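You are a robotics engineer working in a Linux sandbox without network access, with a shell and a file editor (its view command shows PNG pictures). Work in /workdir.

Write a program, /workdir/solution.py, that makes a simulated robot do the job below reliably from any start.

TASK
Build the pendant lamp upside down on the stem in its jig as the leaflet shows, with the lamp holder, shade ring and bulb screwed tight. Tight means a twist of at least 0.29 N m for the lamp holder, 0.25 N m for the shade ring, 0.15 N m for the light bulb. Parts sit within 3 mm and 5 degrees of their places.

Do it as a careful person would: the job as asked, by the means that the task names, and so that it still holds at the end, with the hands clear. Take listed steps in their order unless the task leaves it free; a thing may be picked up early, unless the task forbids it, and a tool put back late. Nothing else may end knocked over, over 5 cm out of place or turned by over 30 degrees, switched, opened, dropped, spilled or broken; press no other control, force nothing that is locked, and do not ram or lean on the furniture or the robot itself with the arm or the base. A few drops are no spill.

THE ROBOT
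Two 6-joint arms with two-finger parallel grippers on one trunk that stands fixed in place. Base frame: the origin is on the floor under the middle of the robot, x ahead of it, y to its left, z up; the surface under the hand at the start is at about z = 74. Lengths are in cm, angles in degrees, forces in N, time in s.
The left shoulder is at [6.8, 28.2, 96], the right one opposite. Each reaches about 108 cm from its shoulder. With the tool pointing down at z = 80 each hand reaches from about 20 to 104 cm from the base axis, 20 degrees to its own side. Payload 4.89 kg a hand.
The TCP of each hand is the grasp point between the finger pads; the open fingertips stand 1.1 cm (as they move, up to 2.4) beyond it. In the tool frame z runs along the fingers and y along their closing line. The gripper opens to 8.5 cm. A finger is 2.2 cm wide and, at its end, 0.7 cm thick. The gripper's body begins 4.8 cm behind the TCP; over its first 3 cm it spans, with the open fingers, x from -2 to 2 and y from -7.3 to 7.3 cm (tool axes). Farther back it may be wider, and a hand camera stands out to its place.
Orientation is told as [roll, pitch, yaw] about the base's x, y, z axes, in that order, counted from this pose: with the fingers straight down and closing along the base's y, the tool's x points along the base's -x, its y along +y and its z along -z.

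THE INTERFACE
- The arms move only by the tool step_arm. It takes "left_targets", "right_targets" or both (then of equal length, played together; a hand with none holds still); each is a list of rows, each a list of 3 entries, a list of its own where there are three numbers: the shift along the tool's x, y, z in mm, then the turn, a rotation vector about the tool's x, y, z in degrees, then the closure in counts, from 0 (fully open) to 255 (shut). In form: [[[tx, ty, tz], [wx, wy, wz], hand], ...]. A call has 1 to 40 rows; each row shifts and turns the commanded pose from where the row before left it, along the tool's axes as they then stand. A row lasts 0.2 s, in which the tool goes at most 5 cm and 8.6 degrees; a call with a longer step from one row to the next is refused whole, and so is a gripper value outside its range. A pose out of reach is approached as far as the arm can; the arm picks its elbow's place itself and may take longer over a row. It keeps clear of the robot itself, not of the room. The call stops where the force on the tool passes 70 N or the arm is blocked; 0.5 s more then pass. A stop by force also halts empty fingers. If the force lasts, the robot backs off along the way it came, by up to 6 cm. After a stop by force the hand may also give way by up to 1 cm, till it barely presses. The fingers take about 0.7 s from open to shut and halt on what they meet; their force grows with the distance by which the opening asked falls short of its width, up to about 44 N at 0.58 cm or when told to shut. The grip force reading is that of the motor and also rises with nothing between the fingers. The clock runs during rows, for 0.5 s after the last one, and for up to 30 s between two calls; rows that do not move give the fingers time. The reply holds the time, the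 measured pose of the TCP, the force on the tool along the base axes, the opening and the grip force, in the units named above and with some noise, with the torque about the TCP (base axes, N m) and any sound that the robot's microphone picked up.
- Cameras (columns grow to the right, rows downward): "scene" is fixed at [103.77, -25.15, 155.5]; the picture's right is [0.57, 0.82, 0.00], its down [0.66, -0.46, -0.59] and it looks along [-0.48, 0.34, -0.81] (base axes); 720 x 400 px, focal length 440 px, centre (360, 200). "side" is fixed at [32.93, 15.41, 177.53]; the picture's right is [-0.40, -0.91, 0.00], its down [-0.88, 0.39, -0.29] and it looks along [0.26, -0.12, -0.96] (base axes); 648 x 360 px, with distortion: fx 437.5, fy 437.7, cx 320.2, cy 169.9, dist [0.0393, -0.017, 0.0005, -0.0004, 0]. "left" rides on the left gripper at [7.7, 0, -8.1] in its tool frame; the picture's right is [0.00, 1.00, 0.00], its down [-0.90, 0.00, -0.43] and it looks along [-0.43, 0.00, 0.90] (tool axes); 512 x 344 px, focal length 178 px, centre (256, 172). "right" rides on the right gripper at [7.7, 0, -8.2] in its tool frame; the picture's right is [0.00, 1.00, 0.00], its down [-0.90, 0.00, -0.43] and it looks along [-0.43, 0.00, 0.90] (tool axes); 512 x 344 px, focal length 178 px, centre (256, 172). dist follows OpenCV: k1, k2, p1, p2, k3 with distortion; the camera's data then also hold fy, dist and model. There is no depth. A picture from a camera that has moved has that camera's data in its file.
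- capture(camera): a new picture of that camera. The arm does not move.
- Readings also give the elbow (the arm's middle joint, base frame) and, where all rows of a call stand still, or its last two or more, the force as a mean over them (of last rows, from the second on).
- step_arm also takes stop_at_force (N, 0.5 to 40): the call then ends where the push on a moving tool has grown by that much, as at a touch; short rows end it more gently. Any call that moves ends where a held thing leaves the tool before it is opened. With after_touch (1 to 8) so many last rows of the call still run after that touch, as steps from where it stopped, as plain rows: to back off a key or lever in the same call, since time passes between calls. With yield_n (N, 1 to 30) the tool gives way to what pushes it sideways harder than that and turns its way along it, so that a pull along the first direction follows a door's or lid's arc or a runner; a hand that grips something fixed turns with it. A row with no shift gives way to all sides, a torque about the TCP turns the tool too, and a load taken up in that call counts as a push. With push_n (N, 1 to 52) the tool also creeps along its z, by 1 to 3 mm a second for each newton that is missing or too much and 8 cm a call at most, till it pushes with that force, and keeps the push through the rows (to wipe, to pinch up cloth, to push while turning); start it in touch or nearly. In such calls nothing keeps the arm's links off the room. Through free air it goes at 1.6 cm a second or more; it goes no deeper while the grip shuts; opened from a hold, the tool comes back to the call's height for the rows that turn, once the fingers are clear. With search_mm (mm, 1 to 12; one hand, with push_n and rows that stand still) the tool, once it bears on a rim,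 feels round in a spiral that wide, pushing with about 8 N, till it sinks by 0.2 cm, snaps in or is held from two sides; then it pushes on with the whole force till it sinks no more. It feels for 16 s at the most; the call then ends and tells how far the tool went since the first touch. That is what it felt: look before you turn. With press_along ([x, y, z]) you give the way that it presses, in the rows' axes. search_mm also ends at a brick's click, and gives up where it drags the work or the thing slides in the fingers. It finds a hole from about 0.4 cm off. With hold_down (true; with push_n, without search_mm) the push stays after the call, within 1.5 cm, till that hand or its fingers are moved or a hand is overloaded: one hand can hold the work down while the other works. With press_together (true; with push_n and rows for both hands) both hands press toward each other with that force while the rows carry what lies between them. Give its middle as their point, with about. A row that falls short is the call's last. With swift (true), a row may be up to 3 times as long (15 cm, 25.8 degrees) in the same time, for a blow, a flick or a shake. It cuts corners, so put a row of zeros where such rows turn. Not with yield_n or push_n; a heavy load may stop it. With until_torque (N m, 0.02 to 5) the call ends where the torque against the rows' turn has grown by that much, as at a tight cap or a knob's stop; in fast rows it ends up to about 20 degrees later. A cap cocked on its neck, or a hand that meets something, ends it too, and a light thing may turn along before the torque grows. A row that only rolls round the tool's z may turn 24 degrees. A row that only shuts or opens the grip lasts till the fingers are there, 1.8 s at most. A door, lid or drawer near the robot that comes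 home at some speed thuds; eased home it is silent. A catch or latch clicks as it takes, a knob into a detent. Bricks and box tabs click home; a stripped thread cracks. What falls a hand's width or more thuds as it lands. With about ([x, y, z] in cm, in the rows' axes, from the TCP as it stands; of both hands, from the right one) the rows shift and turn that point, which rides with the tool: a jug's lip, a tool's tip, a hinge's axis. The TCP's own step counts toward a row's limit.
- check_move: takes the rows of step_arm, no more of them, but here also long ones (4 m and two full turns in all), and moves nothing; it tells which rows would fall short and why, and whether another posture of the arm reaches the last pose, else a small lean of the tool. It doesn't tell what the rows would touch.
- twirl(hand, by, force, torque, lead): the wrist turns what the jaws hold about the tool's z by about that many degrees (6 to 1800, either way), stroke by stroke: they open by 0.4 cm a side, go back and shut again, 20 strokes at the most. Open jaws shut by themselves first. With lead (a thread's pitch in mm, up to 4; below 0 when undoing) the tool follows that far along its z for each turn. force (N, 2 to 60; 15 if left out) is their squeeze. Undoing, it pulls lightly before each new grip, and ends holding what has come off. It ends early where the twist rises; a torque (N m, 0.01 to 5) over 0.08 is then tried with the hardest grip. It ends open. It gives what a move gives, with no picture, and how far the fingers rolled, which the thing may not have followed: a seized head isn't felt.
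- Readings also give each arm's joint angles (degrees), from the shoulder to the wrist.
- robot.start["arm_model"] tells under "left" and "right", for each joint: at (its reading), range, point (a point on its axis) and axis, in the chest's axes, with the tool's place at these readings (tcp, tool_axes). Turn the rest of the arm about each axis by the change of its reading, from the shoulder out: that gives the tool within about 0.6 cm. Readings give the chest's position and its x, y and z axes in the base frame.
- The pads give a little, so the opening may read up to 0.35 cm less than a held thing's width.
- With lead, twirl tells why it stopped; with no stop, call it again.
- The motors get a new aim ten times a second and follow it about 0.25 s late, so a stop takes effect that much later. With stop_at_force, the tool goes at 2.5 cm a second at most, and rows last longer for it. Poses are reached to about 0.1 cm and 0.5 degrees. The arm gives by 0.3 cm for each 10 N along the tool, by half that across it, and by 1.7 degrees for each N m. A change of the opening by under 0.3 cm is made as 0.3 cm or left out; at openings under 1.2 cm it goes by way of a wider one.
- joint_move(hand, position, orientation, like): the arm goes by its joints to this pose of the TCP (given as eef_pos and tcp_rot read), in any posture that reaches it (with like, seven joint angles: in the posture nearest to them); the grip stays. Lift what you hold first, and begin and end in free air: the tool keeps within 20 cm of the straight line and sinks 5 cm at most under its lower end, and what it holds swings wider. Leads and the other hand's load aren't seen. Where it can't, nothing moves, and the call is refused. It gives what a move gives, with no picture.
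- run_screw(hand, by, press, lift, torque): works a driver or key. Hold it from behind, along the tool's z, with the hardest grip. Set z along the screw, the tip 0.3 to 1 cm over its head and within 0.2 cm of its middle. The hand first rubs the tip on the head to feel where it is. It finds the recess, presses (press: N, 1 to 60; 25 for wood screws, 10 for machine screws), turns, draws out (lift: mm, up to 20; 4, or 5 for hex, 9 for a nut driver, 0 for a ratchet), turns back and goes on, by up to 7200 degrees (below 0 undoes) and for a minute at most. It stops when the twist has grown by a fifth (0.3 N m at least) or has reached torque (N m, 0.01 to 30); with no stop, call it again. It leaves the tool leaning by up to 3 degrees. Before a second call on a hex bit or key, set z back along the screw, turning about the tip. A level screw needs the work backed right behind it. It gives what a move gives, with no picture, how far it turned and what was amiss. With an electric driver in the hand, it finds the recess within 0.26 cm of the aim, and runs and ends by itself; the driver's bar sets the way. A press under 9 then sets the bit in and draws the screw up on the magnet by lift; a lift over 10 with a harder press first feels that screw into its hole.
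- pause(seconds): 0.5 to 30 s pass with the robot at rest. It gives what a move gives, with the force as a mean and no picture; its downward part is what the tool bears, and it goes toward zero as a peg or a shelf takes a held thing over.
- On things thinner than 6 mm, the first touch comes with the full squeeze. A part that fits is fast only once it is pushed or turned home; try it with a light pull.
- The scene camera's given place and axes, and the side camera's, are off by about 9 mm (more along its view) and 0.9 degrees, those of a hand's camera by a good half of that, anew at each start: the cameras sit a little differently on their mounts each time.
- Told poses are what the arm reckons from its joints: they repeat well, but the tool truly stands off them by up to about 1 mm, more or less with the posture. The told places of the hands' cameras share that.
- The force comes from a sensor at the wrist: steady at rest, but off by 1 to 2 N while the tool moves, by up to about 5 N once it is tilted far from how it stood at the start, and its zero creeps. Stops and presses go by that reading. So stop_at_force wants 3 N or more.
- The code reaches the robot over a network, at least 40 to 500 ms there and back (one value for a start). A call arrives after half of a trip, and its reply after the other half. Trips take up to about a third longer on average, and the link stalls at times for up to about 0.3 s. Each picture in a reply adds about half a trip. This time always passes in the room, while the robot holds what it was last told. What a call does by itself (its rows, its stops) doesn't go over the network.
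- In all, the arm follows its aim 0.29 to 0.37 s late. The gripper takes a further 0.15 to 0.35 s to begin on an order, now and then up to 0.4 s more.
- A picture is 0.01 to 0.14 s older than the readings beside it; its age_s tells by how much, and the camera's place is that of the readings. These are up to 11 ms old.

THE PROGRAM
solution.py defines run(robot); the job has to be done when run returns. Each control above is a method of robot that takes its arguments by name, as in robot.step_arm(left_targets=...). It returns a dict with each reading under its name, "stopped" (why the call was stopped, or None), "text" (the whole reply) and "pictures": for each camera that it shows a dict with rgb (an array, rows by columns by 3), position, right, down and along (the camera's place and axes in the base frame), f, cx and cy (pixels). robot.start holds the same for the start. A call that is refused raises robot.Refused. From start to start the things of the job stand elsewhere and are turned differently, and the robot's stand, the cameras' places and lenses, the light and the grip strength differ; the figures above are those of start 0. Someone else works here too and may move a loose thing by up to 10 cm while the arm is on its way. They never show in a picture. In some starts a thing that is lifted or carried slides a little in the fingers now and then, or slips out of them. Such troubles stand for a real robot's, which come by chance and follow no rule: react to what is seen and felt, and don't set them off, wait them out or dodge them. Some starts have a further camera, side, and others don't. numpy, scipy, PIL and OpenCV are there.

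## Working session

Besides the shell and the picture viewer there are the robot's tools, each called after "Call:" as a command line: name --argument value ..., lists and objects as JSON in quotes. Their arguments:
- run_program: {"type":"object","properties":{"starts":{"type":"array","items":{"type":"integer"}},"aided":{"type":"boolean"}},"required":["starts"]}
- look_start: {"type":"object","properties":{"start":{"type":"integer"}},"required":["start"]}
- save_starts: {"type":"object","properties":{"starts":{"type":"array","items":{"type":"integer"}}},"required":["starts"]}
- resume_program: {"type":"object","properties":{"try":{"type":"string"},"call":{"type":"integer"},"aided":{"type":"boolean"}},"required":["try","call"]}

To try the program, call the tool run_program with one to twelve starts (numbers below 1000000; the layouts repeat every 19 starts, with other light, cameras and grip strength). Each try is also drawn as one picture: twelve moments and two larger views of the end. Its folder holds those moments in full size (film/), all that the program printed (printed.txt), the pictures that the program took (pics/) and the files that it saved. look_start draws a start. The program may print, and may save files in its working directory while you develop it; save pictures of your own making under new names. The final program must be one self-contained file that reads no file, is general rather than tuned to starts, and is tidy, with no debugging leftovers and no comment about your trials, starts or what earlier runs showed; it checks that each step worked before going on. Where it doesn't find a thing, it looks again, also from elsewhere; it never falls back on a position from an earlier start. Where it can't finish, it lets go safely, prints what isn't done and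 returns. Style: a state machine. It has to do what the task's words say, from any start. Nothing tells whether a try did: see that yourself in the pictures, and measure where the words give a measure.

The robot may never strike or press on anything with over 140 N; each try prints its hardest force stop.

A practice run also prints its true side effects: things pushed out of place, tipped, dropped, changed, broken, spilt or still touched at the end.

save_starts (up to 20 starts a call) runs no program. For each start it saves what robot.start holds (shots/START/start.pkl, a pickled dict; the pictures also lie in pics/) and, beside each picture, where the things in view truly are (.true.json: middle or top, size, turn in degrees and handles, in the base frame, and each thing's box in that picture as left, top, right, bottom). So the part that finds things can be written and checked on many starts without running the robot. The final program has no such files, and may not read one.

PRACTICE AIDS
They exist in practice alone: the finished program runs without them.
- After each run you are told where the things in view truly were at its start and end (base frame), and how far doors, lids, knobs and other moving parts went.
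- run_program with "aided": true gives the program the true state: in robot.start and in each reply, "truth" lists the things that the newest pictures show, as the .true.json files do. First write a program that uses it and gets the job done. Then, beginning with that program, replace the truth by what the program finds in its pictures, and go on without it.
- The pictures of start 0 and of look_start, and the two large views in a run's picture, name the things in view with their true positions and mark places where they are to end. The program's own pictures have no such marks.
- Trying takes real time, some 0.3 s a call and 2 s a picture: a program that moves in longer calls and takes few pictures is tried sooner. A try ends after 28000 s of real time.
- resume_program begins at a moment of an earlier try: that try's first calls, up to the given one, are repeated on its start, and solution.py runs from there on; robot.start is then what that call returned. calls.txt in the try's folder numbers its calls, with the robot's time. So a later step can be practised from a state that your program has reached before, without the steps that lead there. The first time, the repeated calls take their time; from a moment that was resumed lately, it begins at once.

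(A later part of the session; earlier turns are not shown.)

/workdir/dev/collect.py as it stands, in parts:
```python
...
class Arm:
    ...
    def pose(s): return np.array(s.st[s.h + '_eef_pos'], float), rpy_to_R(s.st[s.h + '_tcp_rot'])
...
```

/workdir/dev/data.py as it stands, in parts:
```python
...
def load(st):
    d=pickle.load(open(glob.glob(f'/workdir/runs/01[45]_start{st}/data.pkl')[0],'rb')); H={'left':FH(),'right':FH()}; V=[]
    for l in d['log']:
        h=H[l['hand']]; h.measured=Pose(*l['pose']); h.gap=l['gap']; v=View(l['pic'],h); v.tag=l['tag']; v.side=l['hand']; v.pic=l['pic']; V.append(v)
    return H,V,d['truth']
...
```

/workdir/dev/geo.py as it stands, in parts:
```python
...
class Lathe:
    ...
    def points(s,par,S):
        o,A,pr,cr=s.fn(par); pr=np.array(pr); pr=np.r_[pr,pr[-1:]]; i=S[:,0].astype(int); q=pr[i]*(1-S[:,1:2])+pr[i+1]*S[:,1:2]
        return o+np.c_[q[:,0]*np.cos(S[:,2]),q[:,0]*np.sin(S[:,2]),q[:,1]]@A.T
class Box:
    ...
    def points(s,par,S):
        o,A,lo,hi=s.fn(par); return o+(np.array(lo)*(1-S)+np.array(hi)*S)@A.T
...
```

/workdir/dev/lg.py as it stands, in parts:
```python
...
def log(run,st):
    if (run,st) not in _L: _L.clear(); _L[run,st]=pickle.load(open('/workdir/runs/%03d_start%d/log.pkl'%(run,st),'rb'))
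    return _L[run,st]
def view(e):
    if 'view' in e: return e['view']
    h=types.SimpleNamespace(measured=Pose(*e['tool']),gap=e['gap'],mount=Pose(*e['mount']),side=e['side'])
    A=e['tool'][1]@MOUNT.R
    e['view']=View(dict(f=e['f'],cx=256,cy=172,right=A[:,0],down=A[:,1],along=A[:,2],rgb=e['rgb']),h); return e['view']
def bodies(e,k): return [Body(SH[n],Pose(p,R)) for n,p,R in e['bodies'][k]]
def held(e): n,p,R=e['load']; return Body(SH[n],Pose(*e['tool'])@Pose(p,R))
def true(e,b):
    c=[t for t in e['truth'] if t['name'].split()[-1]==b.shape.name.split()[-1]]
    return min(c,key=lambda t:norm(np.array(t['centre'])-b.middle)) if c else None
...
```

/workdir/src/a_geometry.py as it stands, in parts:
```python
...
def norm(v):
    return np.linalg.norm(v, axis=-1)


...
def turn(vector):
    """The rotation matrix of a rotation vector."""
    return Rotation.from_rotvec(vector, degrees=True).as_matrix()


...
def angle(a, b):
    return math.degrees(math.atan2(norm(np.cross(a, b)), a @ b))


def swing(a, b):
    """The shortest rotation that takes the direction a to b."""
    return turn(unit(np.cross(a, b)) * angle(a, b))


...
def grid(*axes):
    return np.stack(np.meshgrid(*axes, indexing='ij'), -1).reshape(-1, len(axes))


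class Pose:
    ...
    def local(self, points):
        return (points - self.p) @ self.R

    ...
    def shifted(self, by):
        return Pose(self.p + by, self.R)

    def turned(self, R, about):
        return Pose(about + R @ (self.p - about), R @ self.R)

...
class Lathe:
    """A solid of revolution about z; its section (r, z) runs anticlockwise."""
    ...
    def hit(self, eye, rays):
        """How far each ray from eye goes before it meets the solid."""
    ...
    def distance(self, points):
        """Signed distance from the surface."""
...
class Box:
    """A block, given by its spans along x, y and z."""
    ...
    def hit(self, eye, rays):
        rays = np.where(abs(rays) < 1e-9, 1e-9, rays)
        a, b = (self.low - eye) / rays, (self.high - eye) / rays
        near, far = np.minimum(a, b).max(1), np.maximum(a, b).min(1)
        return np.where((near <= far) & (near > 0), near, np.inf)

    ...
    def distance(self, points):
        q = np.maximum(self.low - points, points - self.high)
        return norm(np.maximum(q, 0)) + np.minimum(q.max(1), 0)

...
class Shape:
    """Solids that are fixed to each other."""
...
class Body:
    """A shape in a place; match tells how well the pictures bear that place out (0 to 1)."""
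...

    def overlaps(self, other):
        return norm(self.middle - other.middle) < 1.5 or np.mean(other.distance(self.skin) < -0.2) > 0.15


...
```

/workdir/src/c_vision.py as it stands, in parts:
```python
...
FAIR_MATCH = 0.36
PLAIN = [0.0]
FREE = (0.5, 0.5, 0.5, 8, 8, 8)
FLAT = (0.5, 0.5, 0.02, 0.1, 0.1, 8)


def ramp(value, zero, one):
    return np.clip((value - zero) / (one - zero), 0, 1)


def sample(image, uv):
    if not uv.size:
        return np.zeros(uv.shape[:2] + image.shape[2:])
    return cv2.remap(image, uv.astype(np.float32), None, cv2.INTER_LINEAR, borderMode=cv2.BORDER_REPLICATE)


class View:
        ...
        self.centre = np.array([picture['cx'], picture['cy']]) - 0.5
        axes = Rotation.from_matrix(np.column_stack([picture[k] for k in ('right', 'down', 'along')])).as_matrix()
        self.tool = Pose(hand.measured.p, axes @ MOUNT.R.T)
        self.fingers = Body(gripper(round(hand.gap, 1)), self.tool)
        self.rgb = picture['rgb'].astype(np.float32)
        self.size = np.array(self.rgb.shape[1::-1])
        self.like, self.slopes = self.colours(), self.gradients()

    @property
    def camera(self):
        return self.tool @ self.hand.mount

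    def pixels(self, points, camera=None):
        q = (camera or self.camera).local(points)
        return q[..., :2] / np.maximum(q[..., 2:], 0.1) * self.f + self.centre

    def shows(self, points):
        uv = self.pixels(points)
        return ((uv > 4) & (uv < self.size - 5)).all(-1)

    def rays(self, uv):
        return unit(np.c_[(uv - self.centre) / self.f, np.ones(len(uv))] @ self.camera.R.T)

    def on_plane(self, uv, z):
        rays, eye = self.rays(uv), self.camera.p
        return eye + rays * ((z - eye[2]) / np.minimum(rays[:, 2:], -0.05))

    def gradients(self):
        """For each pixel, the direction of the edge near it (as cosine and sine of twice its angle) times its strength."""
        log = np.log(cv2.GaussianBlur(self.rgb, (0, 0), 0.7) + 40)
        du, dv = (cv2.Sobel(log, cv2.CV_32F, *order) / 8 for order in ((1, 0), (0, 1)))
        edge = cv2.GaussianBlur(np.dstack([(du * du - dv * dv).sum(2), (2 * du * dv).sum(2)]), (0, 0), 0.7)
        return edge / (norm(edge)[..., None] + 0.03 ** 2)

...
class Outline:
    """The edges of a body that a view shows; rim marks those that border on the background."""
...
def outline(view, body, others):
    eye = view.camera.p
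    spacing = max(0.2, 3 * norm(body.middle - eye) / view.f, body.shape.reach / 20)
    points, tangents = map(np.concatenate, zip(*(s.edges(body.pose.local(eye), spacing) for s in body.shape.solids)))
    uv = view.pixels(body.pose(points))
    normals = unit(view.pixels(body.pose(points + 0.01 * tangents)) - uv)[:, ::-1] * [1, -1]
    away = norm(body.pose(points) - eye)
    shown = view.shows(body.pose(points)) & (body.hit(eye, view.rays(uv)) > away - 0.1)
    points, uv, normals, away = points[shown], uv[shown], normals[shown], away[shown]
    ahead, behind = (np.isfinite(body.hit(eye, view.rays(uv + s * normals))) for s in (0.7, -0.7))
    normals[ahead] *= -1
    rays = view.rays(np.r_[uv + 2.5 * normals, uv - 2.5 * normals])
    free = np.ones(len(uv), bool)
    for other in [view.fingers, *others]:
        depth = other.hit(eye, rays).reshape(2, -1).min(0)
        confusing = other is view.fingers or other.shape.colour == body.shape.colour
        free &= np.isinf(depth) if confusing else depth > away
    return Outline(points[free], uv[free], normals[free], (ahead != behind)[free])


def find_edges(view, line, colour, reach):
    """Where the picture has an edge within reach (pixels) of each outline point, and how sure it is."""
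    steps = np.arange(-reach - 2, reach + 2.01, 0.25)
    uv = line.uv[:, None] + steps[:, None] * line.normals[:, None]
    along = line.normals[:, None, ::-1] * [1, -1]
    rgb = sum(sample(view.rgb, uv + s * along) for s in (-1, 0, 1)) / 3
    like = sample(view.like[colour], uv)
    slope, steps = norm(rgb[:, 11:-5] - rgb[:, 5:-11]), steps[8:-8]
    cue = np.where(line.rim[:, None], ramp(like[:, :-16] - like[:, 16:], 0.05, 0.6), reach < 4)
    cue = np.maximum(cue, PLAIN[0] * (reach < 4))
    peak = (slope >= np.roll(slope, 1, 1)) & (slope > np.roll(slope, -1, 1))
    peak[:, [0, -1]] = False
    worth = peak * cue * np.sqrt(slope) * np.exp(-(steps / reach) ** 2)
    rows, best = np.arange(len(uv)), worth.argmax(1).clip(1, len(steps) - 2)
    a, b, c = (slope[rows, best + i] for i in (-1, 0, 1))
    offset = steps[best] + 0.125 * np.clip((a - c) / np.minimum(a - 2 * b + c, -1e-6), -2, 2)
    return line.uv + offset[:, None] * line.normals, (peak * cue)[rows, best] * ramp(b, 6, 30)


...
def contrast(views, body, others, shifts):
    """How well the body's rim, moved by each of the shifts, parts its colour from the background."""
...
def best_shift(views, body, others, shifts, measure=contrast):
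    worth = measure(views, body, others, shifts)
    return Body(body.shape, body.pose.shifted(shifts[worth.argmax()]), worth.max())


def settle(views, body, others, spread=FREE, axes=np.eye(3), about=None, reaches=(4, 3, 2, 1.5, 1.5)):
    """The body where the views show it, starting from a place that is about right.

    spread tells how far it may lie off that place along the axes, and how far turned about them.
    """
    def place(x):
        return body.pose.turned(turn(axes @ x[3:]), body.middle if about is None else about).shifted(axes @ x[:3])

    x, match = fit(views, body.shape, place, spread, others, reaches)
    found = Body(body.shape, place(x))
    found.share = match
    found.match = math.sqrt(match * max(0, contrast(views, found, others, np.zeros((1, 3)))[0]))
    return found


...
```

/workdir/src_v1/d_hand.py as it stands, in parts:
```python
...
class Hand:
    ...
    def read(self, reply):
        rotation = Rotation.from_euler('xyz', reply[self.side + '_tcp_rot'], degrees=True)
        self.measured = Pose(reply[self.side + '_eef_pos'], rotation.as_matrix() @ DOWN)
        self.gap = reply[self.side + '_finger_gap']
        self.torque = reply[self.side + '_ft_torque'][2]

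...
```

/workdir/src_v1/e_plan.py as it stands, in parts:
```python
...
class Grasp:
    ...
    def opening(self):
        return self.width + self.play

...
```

```bash
cd /workdir; cp -r src src_v2; python3 - <<'E'
s=open('src/a_geometry.py').read()
s=s.replace('''    def overlaps(self, other):
        return norm(self.middle - other.middle) < 1.5 or np.mean(other.distance(self.skin) < -0.2) > 0.15
''','''    @property
    def tilt(self):
        return angle(self.pose.axis, Z)

    def flipped(self):
        return Body(self.shape, self.pose.turned(turn(self.pose.R[:, 0] * 180), self.middle), self.match)

    def overlaps(self, other):
        twin = self.shape is other.shape and norm(self.middle - other.middle) < 0.6
        return twin or np.mean(other.distance(self.skin) < -0.2) > 0.15
''')
open('src/a_geometry.py','w').write(s)
E
cat > src/b_shapes.py <<'E'
# -------------------------------------------------------------------- things

GLOBE_RADIUS, GLOBE_Z = 2.26, 5.52
SPACER = Shape('spacer', 'brass', Lathe(
    (0.5, 0), (0.95, 0), (1.12, 0.35), (1.18, 0.9), (1.12, 1.45), (0.95, 1.8), (0.5, 1.8)))
CUP = Shape('cup', 'brass', Lathe(
    (0.52, 0), (2.52, 0), (2.87, 0.33), (2.87, 2), (2.72, 2), (2.72, 0.5), (2.5, 0.25), (0.52, 0.22)))
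HOLDER = Shape('lamp holder', 'black', Lathe(
    (0, 0), (1.56, 0), (1.56, 1.2), (2.1, 1.3), (2.1, 2), (2.59, 2), (2.59, 2.3), (1.93, 2.3), (1.93, 6),
    (1.35, 6), (1.35, 3.5), (0, 3.5)))
WASHER = Shape('washer', 'red', Lathe((2, 0.06), (2.4, 0), (2.75, 0.06), (2.75, 0.34), (2.4, 0.4), (2, 0.34)))
SHADE = Shape('shade', 'green', Lathe(
    (2.06, 0), (4, 0), (6.3, 0.5), (7.5, 1.3), (7.85, 2.3), (8.17, 3.6), (7.88, 3.6), (7.5, 2.4), (7.05, 1.5),
    (6.1, 0.8), (4, 0.3), (2.06, 0.3)))
RING = Shape('shade ring', 'black', Lathe((2, 0), (2.73, 0), (2.73, 0.15), (2.43, 0.15), (2.43, 1.5), (2, 1.5)))
BULB = Shape('bulb', 'white', Lathe(
    (0, 0), (0.77, 0), (1.28, 0.5), (1.31, 2.46), (1.35, 2.46), (1.47, 3), (1.66, 3.7),
    *((GLOBE_RADIUS * math.cos(a), GLOBE_Z + GLOBE_RADIUS * math.sin(a)) for a in np.radians(range(-30, 90, 15))),
    (0, GLOBE_Z + GLOBE_RADIUS)))
JIG = Shape('jig', 'wood', Box((-5, 5), (-7.5, 7.5), (0, 1.15)),
            Box((-2.96, 2.96), (0.32, 3.86), (1.15, 3.7)), Box((-2.96, 2.96), (-0.32, -3.86), (1.15, 3.7)),
            Lathe((0, 3.9), (0.98, 3.9), (0.98, 4.6), (0.47, 4.6), (0.47, 7.55), (0, 7.55)))
STAND = Shape('bulb stand', 'wood', Box((-2.78, 2.78), (-2.78, 2.78), (0, 1.75)))
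RAILS = Shape('rails', 'wood', Box((1.04, 1.79), (-8.5, 8.5), (0, 0.8)), Box((-1.04, -1.79), (-8.5, 8.5), (0, 0.8)))

BULB_IN_STAND = 0.45            # the height of its foot
REVERSIBLE = (SPACER, WASHER)   # the same either way up

# The tilts at which a part lies still on the table.
RESTS = {SPACER: (0, 90), CUP: (0, 90, 180), HOLDER: (0, 100, 180), WASHER: (0,), SHADE: (0,), RING: (0, 102, 180),
         BULB: (79.7,)}
# Let go on its edge at this tilt, a cup or a ring tips on to its foot.
ON_EDGE = {CUP: (70,), RING: (65,)}


@dataclass(frozen=True)
class Grip:
    """A place for the pads: across a part or, where a radius is given, on both sides of its wall."""
    width: float
    height: float       # over the part's foot
    depth: float        # how far the fingertips reach past that place where there is room
    radius: float = 0
    lean: float = 0     # of the wall, outward


# A part is built in with the first of its grips.
GRIPS = {SPACER: (Grip(2.37, 0.9, 0.6),),
         CUP: (Grip(5.76, 1.2, 0.7),),
         HOLDER: (Grip(3.8, 5, 1.2), Grip(5.15, 2.15, 0.9)),
         WASHER: (Grip(5.47, 0.2, 0.15), Grip(1.0, 0.2, 0.15, 2.23)),
         SHADE: (Grip(0.45, 2.8, 0.6, 7.89, 10),),
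         RING: (Grip(4.75, 0.95, 0.5), Grip(5.35, 0.08, 0.7), Grip(0.7, 1.1, 0.6, 2.06)),
         BULB: (Grip(4.48, GLOBE_Z, 1.15), Grip(2.6, 1.5, 0.8))}


@dataclass(frozen=True)
class Step:
    """A line of the leaflet. The heights are those of the part's foot over the table."""
    shape: Shape
    entry: float        # where it meets the stem or the holder
    lands: float        # how far it slides on by itself
    seat: float         # where it ends
    pitch: float = 0    # of its thread
    torque: float = 0   # from which it counts as tight


STEPS = (Step(SPACER, 7.55, 4.6, 4.6), Step(CUP, 7.55, 6.4, 6.4), Step(HOLDER, 7.55, 7.2, 6.7, 0.1, 0.29),
         Step(WASHER, 12.7, 9.05, 9.05), Step(SHADE, 12.7, 9.45, 9.45), Step(WASHER, 12.7, 9.78, 9.78),
         Step(RING, 12.7, 11.2, 10.18, 0.25, 0.25), Step(BULB, 12.7, 11.85, 10.72, 0.36, 0.15))


def fingertip(gap):
    """How far the fingertips stand beyond the TCP at this opening."""
    return math.sqrt(5.715 ** 2 - (gap / 2 - 0.5) ** 2) - 3.248


@lru_cache(maxsize=None)
def gripper(gap):
    """The hand with its camera at this opening, in the tool frame."""
    tip, pad = fingertip(gap), gap / 2
    solids = [Lathe((0, -20), (4.5, -20), (4.5, -14), (3.8, -13), (3.8, -8), (2.5, -6.3), (0, -6.3)),
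              Box((4, 10.5), (-2.6, 2.6), (-12.5, -8.9))]
    for side in (1, -1):
        solids += [Box((-1.1, 1.1), (side * pad, side * (pad + 0.75)), (tip - 3.8, tip)),
                   Box((-1.4, 1.4), (side * (pad + 0.3), side * (pad + 1.6)), (tip - 4.2, tip - 2.4)),
                   Box((-2, 2), (side * pad, side * (pad + 3.1)), (tip - 6, tip - 3.9)),
                   Box((-2, 2), (side * 1.0, side * (pad * 0.6 + 4.6)), (-9.5, tip - 6))]
    return Shape('gripper', 'black', *solids)
E
python3 - <<'E'
s=open('/workdir/src/c_vision.py').read()
s=s.replace("PLAIN = [0.0]\n","")
s=s.replace('''    rays = view.rays(np.r_[uv + 2.5 * normals, uv - 2.5 * normals])
    free = np.ones(len(uv), bool)
    for other in [view.fingers, *others]:
        depth = other.hit(eye, rays).reshape(2, -1).min(0)
        confusing = other is view.fingers or other.shape.colour == body.shape.colour
        free &= np.isinf(depth) if confusing else depth > away
    return Outline(points[free], uv[free], normals[free], (ahead != behind)[free])
''','''    depth, alike = view.trace(np.r_[uv + 2.5 * normals, uv - 2.5 * normals], others, body.shape.colour)
    free, rim = depth.reshape(2, -1).min(0) > away - 0.4, (ahead != behind) & ~alike.reshape(2, -1).any(0)
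    return Outline(points[free], uv[free], normals[free], rim[free])
''')
s=s.replace('''    def gradients(self):
        """For each pixel, the direction of the edge near it (as cosine and sine of twice its angle) times its strength."""
''','''    def trace(self, uv, bodies, colour):
        """How far off the nearest of the bodies is at each pixel (0 on the hand), and whether it has this colour."""
        eye, rays = self.camera.p, self.rays(uv)
        depths = np.array([np.where(self.fingers.hit(eye, rays) < np.inf, 0, np.inf)]
                          + [body.hit(eye, rays) for body in bodies])
        return depths.min(0), np.array([False] + [body.shape.colour == colour for body in bodies])[depths.argmin(0)]

    def gradients(self):
        """The edge near each pixel: the cosine and sine of twice its angle, times its strength (0 to 1)."""
''')
s=s.replace('''    cue = np.where(line.rim[:, None], ramp(like[:, :-16] - like[:, 16:], 0.05, 0.6), reach < 4)
    cue = np.maximum(cue, PLAIN[0] * (reach < 4))
''','''    rim, close = line.rim[:, None], reach < 4
    cue = np.maximum(rim * ramp(like[:, :-16] - like[:, 16:], 0.05, 0.6), close * np.where(rim, 0.4, 1))
''')
s=s.replace("    found.share = match\n","")
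open('/workdir/src/c_vision.py','w').write(s)
E
sed -n 150,240p src/c_vision.py
```

```text
        def misses(x):
            adjust(x)
            pose = place(x)
            return np.concatenate([((view.pixels(pose(line.points)) - uv) * line.normals).sum(1)
                                   for view, line, (uv, _) in zip(views, lines, found)])

        miss = misses(x)
        slopes = np.stack([(misses(x + step) - miss) / 1e-3 for step in np.eye(len(x)) * 1e-3], 1)
        step = np.zeros(len(x))
        for scale in (1, 0.5, 0.3, 0.25):
            weight = sure / (1 + ((miss + slopes @ step) / (scale * reach)) ** 2) / max(1, reach / 2) ** 2
            step = -np.linalg.solve(slopes.T * weight @ slopes + np.diag(spread ** -2),
                                    slopes.T * weight @ miss + x / spread ** 2)
        x = x + step
    miss = misses(x)
    return x, float(np.mean(ramp(sure, 0.1, 0.5) * ramp(abs(miss), 1.2, 0.6))) if len(miss) else 0.0


def contrast(views, body, others, shifts):
    """How well the body's rim, moved by each of the shifts, parts its colour from the background."""
    total, count = np.zeros(len(shifts)), 0
    for view in views:
        line = outline(view, body, others)
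        uv = view.pixels(body.pose(line.points[line.rim]) + shifts[:, None])
        step = line.normals[line.rim] * max(1.3, 0.22 * view.f / norm(body.middle - view.camera.p))
        like = view.like[body.shape.colour]
        total += (sample(like, uv - step) - sample(like, uv + step)).sum(1)
        count += line.rim.sum()
    return total / (count + 8)


def edginess(views, body, others, shifts):
    """How well the body's edges, moved by each of the shifts, lie on edges of whatever colour."""
    total, count = np.zeros(len(shifts)), 0
    for view in views:
        line = outline(view, body, others)
        u, v = line.normals.T
        edges = sample(view.slopes, view.pixels(body.pose(line.points) + shifts[:, None]))
        total += edges[..., 0] @ (u * u - v * v) + edges[..., 1] @ (2 * u * v)
        count += len(u)
    return total / (count + 8)


def best_shift(views, body, others, shifts, measure=contrast):
    worth = measure(views, body, others, shifts)
    return Body(body.shape, body.pose.shifted(shifts[worth.argmax()]), worth.max())


def settle(views, body, others, spread=FREE, axes=np.eye(3), about=None, reaches=(4, 3, 2, 1.5, 1.5)):
    """The body where the views show it, starting from a place that is about right.

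    spread tells how far it may lie off that place along the axes, and how far turned about them.
    """
    def place(x):
        return body.pose.turned(turn(axes @ x[3:]), body.middle if about is None else about).shifted(axes @ x[:3])

    x, match = fit(views, body.shape, place, spread, others, reaches)
    found = Body(body.shape, place(x))
    found.match = math.sqrt(match * max(0, contrast(views, found, others, np.zeros((1, 3)))[0]))
    return found


def coloured_tiles(views, shape, table):
    """The middles of those tiles of the table round which the views show the shape's colour."""
    spots = grid(*(np.arange(low + TILE / 2, high, TILE) for low, high in WORK_AREA), [table])
    half = TILE / 2 + 0.7 * shape.reach
    patch = grid(*[np.arange(-half, half, 0.3)] * 2, [shape.height / 3])
    area = np.zeros(len(spots))
    for view in views:
        like = sample(view.like[shape.colour], view.pixels(spots[:, None] + patch)) * view.shows(spots[:, None] + patch)
        area = np.maximum(area, like.sum(1) * 0.3 ** 2)
    return spots[area > 0.35 * shape.reach ** 2]


def search(views, shape, attitudes, others, table, heights=(0,), spread=FREE):
    """The shape where it best fits the views, lying in one of the attitudes; None if it fits nowhere."""
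    across = np.arange(-TILE / 2, TILE / 2 + 0.01, 0.3)
    shifts, guesses, tried = grid(across, across, heights), [], []
    for spot, R in itertools.product(coloured_tiles(views, shape, table), attitudes):
        guesses.append(best_shift(views, lay(shape, R, spot), others, shifts))
    for guess in sorted(guesses, key=lambda body: -body.match):
        if len(tried) == 4 or guess.match < 0.15:
            break
        twin = any(norm(guess.middle - b.middle) < 1.5 and angle(guess.pose.axis, b.pose.axis) < 50 for b in tried)
        if not twin and not any(guess.overlaps(other) for other in others):
            tried.append(settle(views, guess, others, spread))
    return max((body for body in tried if body.match > FAIR_MATCH), key=lambda body: body.match, default=None)
```

```bash
cd /workdir; python3 - <<'E'
s=open('/workdir/src/c_vision.py').read()
a=s.index('def edginess'); b=s.index('def best_shift')
s=s[:a]+'''def evidence(views, body, others, shifts=STILL):
    """How much of the views' edges, of whatever colour, the body explains when moved by each of the shifts."""
    total = np.zeros(len(shifts))
    for view in views:
        line = outline(view, body, others)
        u, v = line.normals.T
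        edges = sample(view.slopes, view.pixels(body.pose(line.points) + shifts[:, None]))
        total += edges[..., 0] @ (u * u - v * v) + edges[..., 1] @ (2 * u * v) - 0.3 * len(u)
    return total


'''+s[b:]
s=s.replace("FLAT = (0.5, 0.5, 0.02, 0.1, 0.1, 8)\n","FLAT = (0.5, 0.5, 0.02, 0.1, 0.1, 8)\nSTILL = np.zeros((1, 3))\n")
s=s.replace("def contrast(views, body, others, shifts):","def contrast(views, body, others, shifts=STILL):").replace("contrast(views, found, others, np.zeros((1, 3)))","contrast(views, found, others)")
open('/workdir/src/c_vision.py','w').write(s)
E
mkdir -p src_tmp; mv src/d_hand.py src/e_plan.py src/f_job.py src_tmp/
cat > dev/t4.py <<'E'
from lg import *
def cases(sts=range(38,50)):
    for st in sts:
        L=log(18,st); ax=None
        for i,e in enumerate(L):
            if not e['load']: continue
            b=held(e); t=true(e,b); v=view(e)
            if t is None or t['tilt']==180: continue
            if e['state']=='pick':
                u=Z if t['tilt']<3 else b.pose.axis; ax=v.tool.R.T@u
            u=v.tool.R@ax
            if abs(angle(u,Z)-t['tilt'])>2: continue
            yield st,i,e,v,Body(b.shape,b.pose.turned(swing(b.pose.axis,u),b.middle).shifted(t['centre']-b.middle))
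def estimate(v,held,others,gap):
    axes,pads=v.tool.R,v.tool(Z*(fingertip(gap)-0.8))
    sh=held.shape
    across=np.arange(-0.9,0.91,0.15); shifts=grid(across,[0],across)@axes.T
    third=np.cross(axes[:,1],held.pose.axis)
    G=[]
    for a,c in itertools.product((0,-6,6,-12,12,-20,20),(0,-6,6) if sh is BULB else (0,)):
        G.append(best_shift([v],Body(sh,held.pose.turned(turn(axes[:,1]*a+third*c),pads)),others,shifts,evidence))
    spread=(0.3,0.2,0.3,3,5,3) if sh is SHADE else (0.3,0.03,0.3,5,5,5) if sh is BULB else (0.3,0.03,0.3,0.5,5,0.5)
    G=[held]+sorted(G,key=lambda b:-b.match)[:4]
    F=[settle([v],g,others,spread,axes,pads,(3,2,1.5,1.5)) for g in G]
    for f in F:
        f.e=evidence([v],f,others)[0]
        f.size=np.hypot(norm(f.pose(held.pose.local(pads))-pads)/0.5,angle(f.pose.axis,held.pose.axis)/10)
    return F
if __name__=='__main__':
    rng=np.random.default_rng(0); out=[]
    for st,i,e,v,b in cases(range(38+int(sys.argv[1]),50,2)):
        others=bodies(e,'built'); axes=v.tool.R; pads=v.tool(Z*(fingertip(e['gap'])-0.8))
        for slide in (0,1,0,1):
            d=rng.uniform(-1,1,4)*([0.5,0.5,8,5] if slide else [0.08,0.08,0.7,0.7])
            third=np.cross(axes[:,1],b.pose.axis)*(b.shape is BULB)
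            a=Body(b.shape,b.pose.turned(turn(axes[:,1]*d[2]+third*d[3]),b.pose(GLOBE_Z*Z) if b.shape is BULB else pads).shifted(axes@[d[0],0,d[1]]))
            still=Body(a.shape,a.pose); still.e=evidence([v],a,others)[0]; still.size=0
            F=[still]+estimate(v,a,others,e['gap'])
            out.append((st,i,b.shape.name,slide,[(len(outline(v,f,others).uv),f.e,f.size,norm(np.cross(f.pose.p-b.pose.p,b.pose.axis)),(f.pose.p-b.pose.p)@b.pose.axis,angle(f.pose.axis,b.pose.axis)) for f in F]))
    pickle.dump(out,open('t4_%s.pkl'%sys.argv[1],'wb'))
E
cat > dev/t5.py <<'E'
import pickle,numpy as np,sys
np.set_printoptions(suppress=True,precision=2,linewidth=200)
D=pickle.load(open('t4_0.pkl','rb'))+pickle.load(open('t4_1.pkl','rb'))
for pen,bonus in ((0.05,0.05),(0.1,0.0),(0.15,0.05)):
    print(pen,bonus)
    for name in ('spacer','cup','lamp holder','washer','shade','shade ring','bulb'):
        for slide in (0,1):
            A=np.array([d[4] for d in D if d[2]==name and d[3]==slide])
            sc=A[:,:,1]*(1-pen*A[:,:,2])
            sc[:,0]*=1+bonus
            k=sc.argmax(1); P=A[np.arange(len(A)),k]
            print('%-12s slide%d n%3d pts %3d still %.2f  e %.0f/%.0f  lat %s  ax %s ang %s'%(name,slide,len(A),np.median(P[:,0]),(k==0).mean(),np.median(P[:,1]),P[:,1].min(),np.percentile(P[:,3],[50,90,100]),np.percentile(abs(P[:,4]),[50,90,100]),np.percentile(P[:,5],[50,90,100])))
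E
cd dev; export OMP_NUM_THREADS=1 OPENBLAS_NUM_THREADS=1
(timeout 400 python3 t4.py 0 > t4a.log 2>&1 &) ; timeout 400 python3 t4.py 1; sleep 15; cat t4a.log; python3 t5.py
```

```text
0.05 0.05
spacer       slide0 n 48 pts  50 still 0.33  e 27/23  lat [0.05 0.11 0.61]  ax [0.06 0.1  0.33] ang [0.62 1.05 7.05]
spacer       slide1 n 48 pts  50 still 0.06  e 26/22  lat [0.06 0.19 0.52]  ax [0.07 0.19 0.47] ang [0.58 1.7  6.42]
cup          slide0 n 48 pts 261 still 0.77  e 150/129  lat [0.04 0.06 0.17]  ax [0.05 0.07 0.1 ] ang [0.39 0.64 1.96]
cup          slide1 n 48 pts 265 still 0.06  e 150/134  lat [0.05 0.15 0.22]  ax [0.03 0.08 0.13] ang [0.5  0.83 2.72]
lamp holder  slide0 n 50 pts 167 still 0.52  e 86/76  lat [0.07 0.16 0.35]  ax [0.04 0.07 0.13] ang [0.33 0.69 7.66]
lamp holder  slide1 n 50 pts 167 still 0.04  e 87/77  lat [0.1  0.19 0.37]  ax [0.06 0.13 0.33] ang [0.48 1.5  7.7 ]
washer       slide0 n 72 pts 187 still 0.72  e 118/94  lat [0.04 0.08 0.14]  ax [0.05 0.1  0.17] ang [0.36 0.75 1.26]
washer       slide1 n 72 pts 185 still 0.10  e 118/98  lat [0.05 0.13 0.32]  ax [0.08 0.17 0.32] ang [0.69 2.25 7.49]
shade        slide0 n 38 pts 226 still 0.26  e 142/133  lat [0.05 0.11 0.16]  ax [0.04 0.1  0.13] ang [0.95 1.3  1.43]
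shade        slide1 n 38 pts 226 still 0.00  e 144/110  lat [0.05 0.14 0.3 ]  ax [0.05 0.11 0.16] ang [1.03 1.38 2.14]
shade ring   slide0 n 40 pts 228 still 0.65  e 129/111  lat [0.06 0.19 0.36]  ax [0.04 0.14 0.27] ang [0.49 0.86 2.05]
shade ring   slide1 n 40 pts 229 still 0.23  e 132/110  lat [0.15 0.3  0.52]  ax [0.11 0.28 0.33] ang [1.05 2.07 3.37]
bulb         slide0 n 66 pts 107 still 0.38  e 52/29  lat [0.07 0.16 0.23]  ax [0.05 0.1  0.14] ang [0.67 1.9  4.89]
bulb         slide1 n 66 pts 106 still 0.02  e 52/29  lat [0.11 0.23 1.66]  ax [0.05 0.12 0.27] ang [ 1.05  4.51 18.15]
0.1 0.0
spacer       slide0 n 48 pts  50 still 0.23  e 27/22  lat [0.05 0.1  0.19]  ax [0.06 0.1  0.16] ang [0.55 1.05 1.77]
spacer       slide1 n 48 pts  49 still 0.06  e 26/22  lat [0.06 0.19 0.52]  ax [0.07 0.2  0.47] ang [0.59 1.7  6.42]
cup          slide0 n 48 pts 262 still 0.38  e 151/132  lat [0.05 0.14 0.17]  ax [0.04 0.07 0.1 ] ang [0.46 0.66 1.96]
cup          slide1 n 48 pts 265 still 0.02  e 151/134  lat [0.05 0.15 0.22]  ax [0.03 0.07 0.13] ang [0.48 0.81 2.72]
lamp holder  slide0 n 50 pts 167 still 0.24  e 87/78  lat [0.09 0.16 0.26]  ax [0.05 0.08 0.16] ang [0.43 0.69 1.08]
lamp holder  slide1 n 50 pts 167 still 0.02  e 87/77  lat [0.11 0.27 0.37]  ax [0.06 0.15 0.32] ang [0.56 7.7  8.61]
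washer       slide0 n 72 pts 186 still 0.46  e 118/99  lat [0.05 0.09 0.15]  ax [0.05 0.1  0.17] ang [0.36 0.92 1.26]
washer       slide1 n 72 pts 186 still 0.06  e 118/99  lat [0.06 0.13 0.32]  ax [0.08 0.17 0.32] ang [0.8  2.25 6.56]
shade        slide0 n 38 pts 226 still 0.05  e 145/135  lat [0.04 0.11 0.16]  ax [0.04 0.09 0.12] ang [1.01 1.3  1.43]
shade        slide1 n 38 pts 226 still 0.00  e 144/110  lat [0.05 0.14 0.3 ]  ax [0.05 0.11 0.16] ang [1.03 1.38 2.14]
shade ring   slide0 n 40 pts 227 still 0.42  e 130/114  lat [0.07 0.19 0.28]  ax [0.05 0.14 0.2 ] ang [0.53 1.55 2.05]
shade ring   slide1 n 40 pts 229 still 0.17  e 131/114  lat [0.15 0.26 0.43]  ax [0.09 0.28 0.33] ang [1.03 2.29 3.37]
bulb         slide0 n 66 pts 107 still 0.23  e 52/29  lat [0.09 0.16 0.23]  ax [0.04 0.11 0.14] ang [0.71 2.   4.89]
bulb         slide1 n 66 pts 106 still 0.03  e 52/27  lat [0.11 0.22 0.81]  ax [0.05 0.12 0.34] ang [0.99 3.62 8.57]
0.15 0.05
spacer       slide0 n 48 pts  50 still 0.35  e 27/22  lat [0.05 0.09 0.19]  ax [0.06 0.1  0.16] ang [0.59 1.05 1.77]
spacer       slide1 n 48 pts  49 still 0.08  e 26/21  lat [0.06 0.19 0.52]  ax [0.08 0.2  0.47] ang [0.63 2.01 6.42]
cup          slide0 n 48 pts 262 still 0.85  e 148/129  lat [0.03 0.06 0.17]  ax [0.04 0.07 0.08] ang [0.28 0.62 0.91]
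cup          slide1 n 48 pts 265 still 0.06  e 150/113  lat [0.05 0.16 0.35]  ax [0.03 0.08 0.37] ang [0.49 0.83 3.48]
lamp holder  slide0 n 50 pts 167 still 0.64  e 84/76  lat [0.06 0.14 0.26]  ax [0.04 0.07 0.09] ang [0.33 0.62 1.08]
lamp holder  slide1 n 50 pts 167 still 0.08  e 85/73  lat [0.12 0.34 0.56]  ax [0.06 0.22 0.49] ang [0.59 7.7  8.61]
washer       slide0 n 72 pts 187 still 0.79  e 117/94  lat [0.04 0.08 0.1 ]  ax [0.04 0.08 0.17] ang [0.36 0.69 1.26]
washer       slide1 n 72 pts 186 still 0.14  e 117/98  lat [0.07 0.17 0.32]  ax [0.08 0.19 0.42] ang [0.96 2.99 7.49]
shade        slide0 n 38 pts 226 still 0.39  e 142/131  lat [0.06 0.11 0.16]  ax [0.06 0.09 0.12] ang [0.77 1.3  1.43]
shade        slide1 n 38 pts 226 still 0.03  e 144/106  lat [0.04 0.14 0.3 ]  ax [0.05 0.12 0.18] ang [1.04 1.43 3.62]
shade ring   slide0 n 40 pts 226 still 0.78  e 127/106  lat [0.05 0.12 0.24]  ax [0.04 0.08 0.13] ang [0.48 0.62 2.05]
shade ring   slide1 n 40 pts 228 still 0.33  e 129/100  lat [0.15 0.31 0.52]  ax [0.1  0.31 0.48] ang [1.05 2.75 7.17]
bulb         slide0 n 66 pts 105 still 0.45  e 52/29  lat [0.07 0.15 0.23]  ax [0.05 0.1  0.14] ang [0.67 1.67 3.11]
bulb         slide1 n 66 pts 106 still 0.05  e 52/27  lat [0.11 0.22 0.81]  ax [0.05 0.12 0.43] ang [0.99 3.62 8.57]
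```

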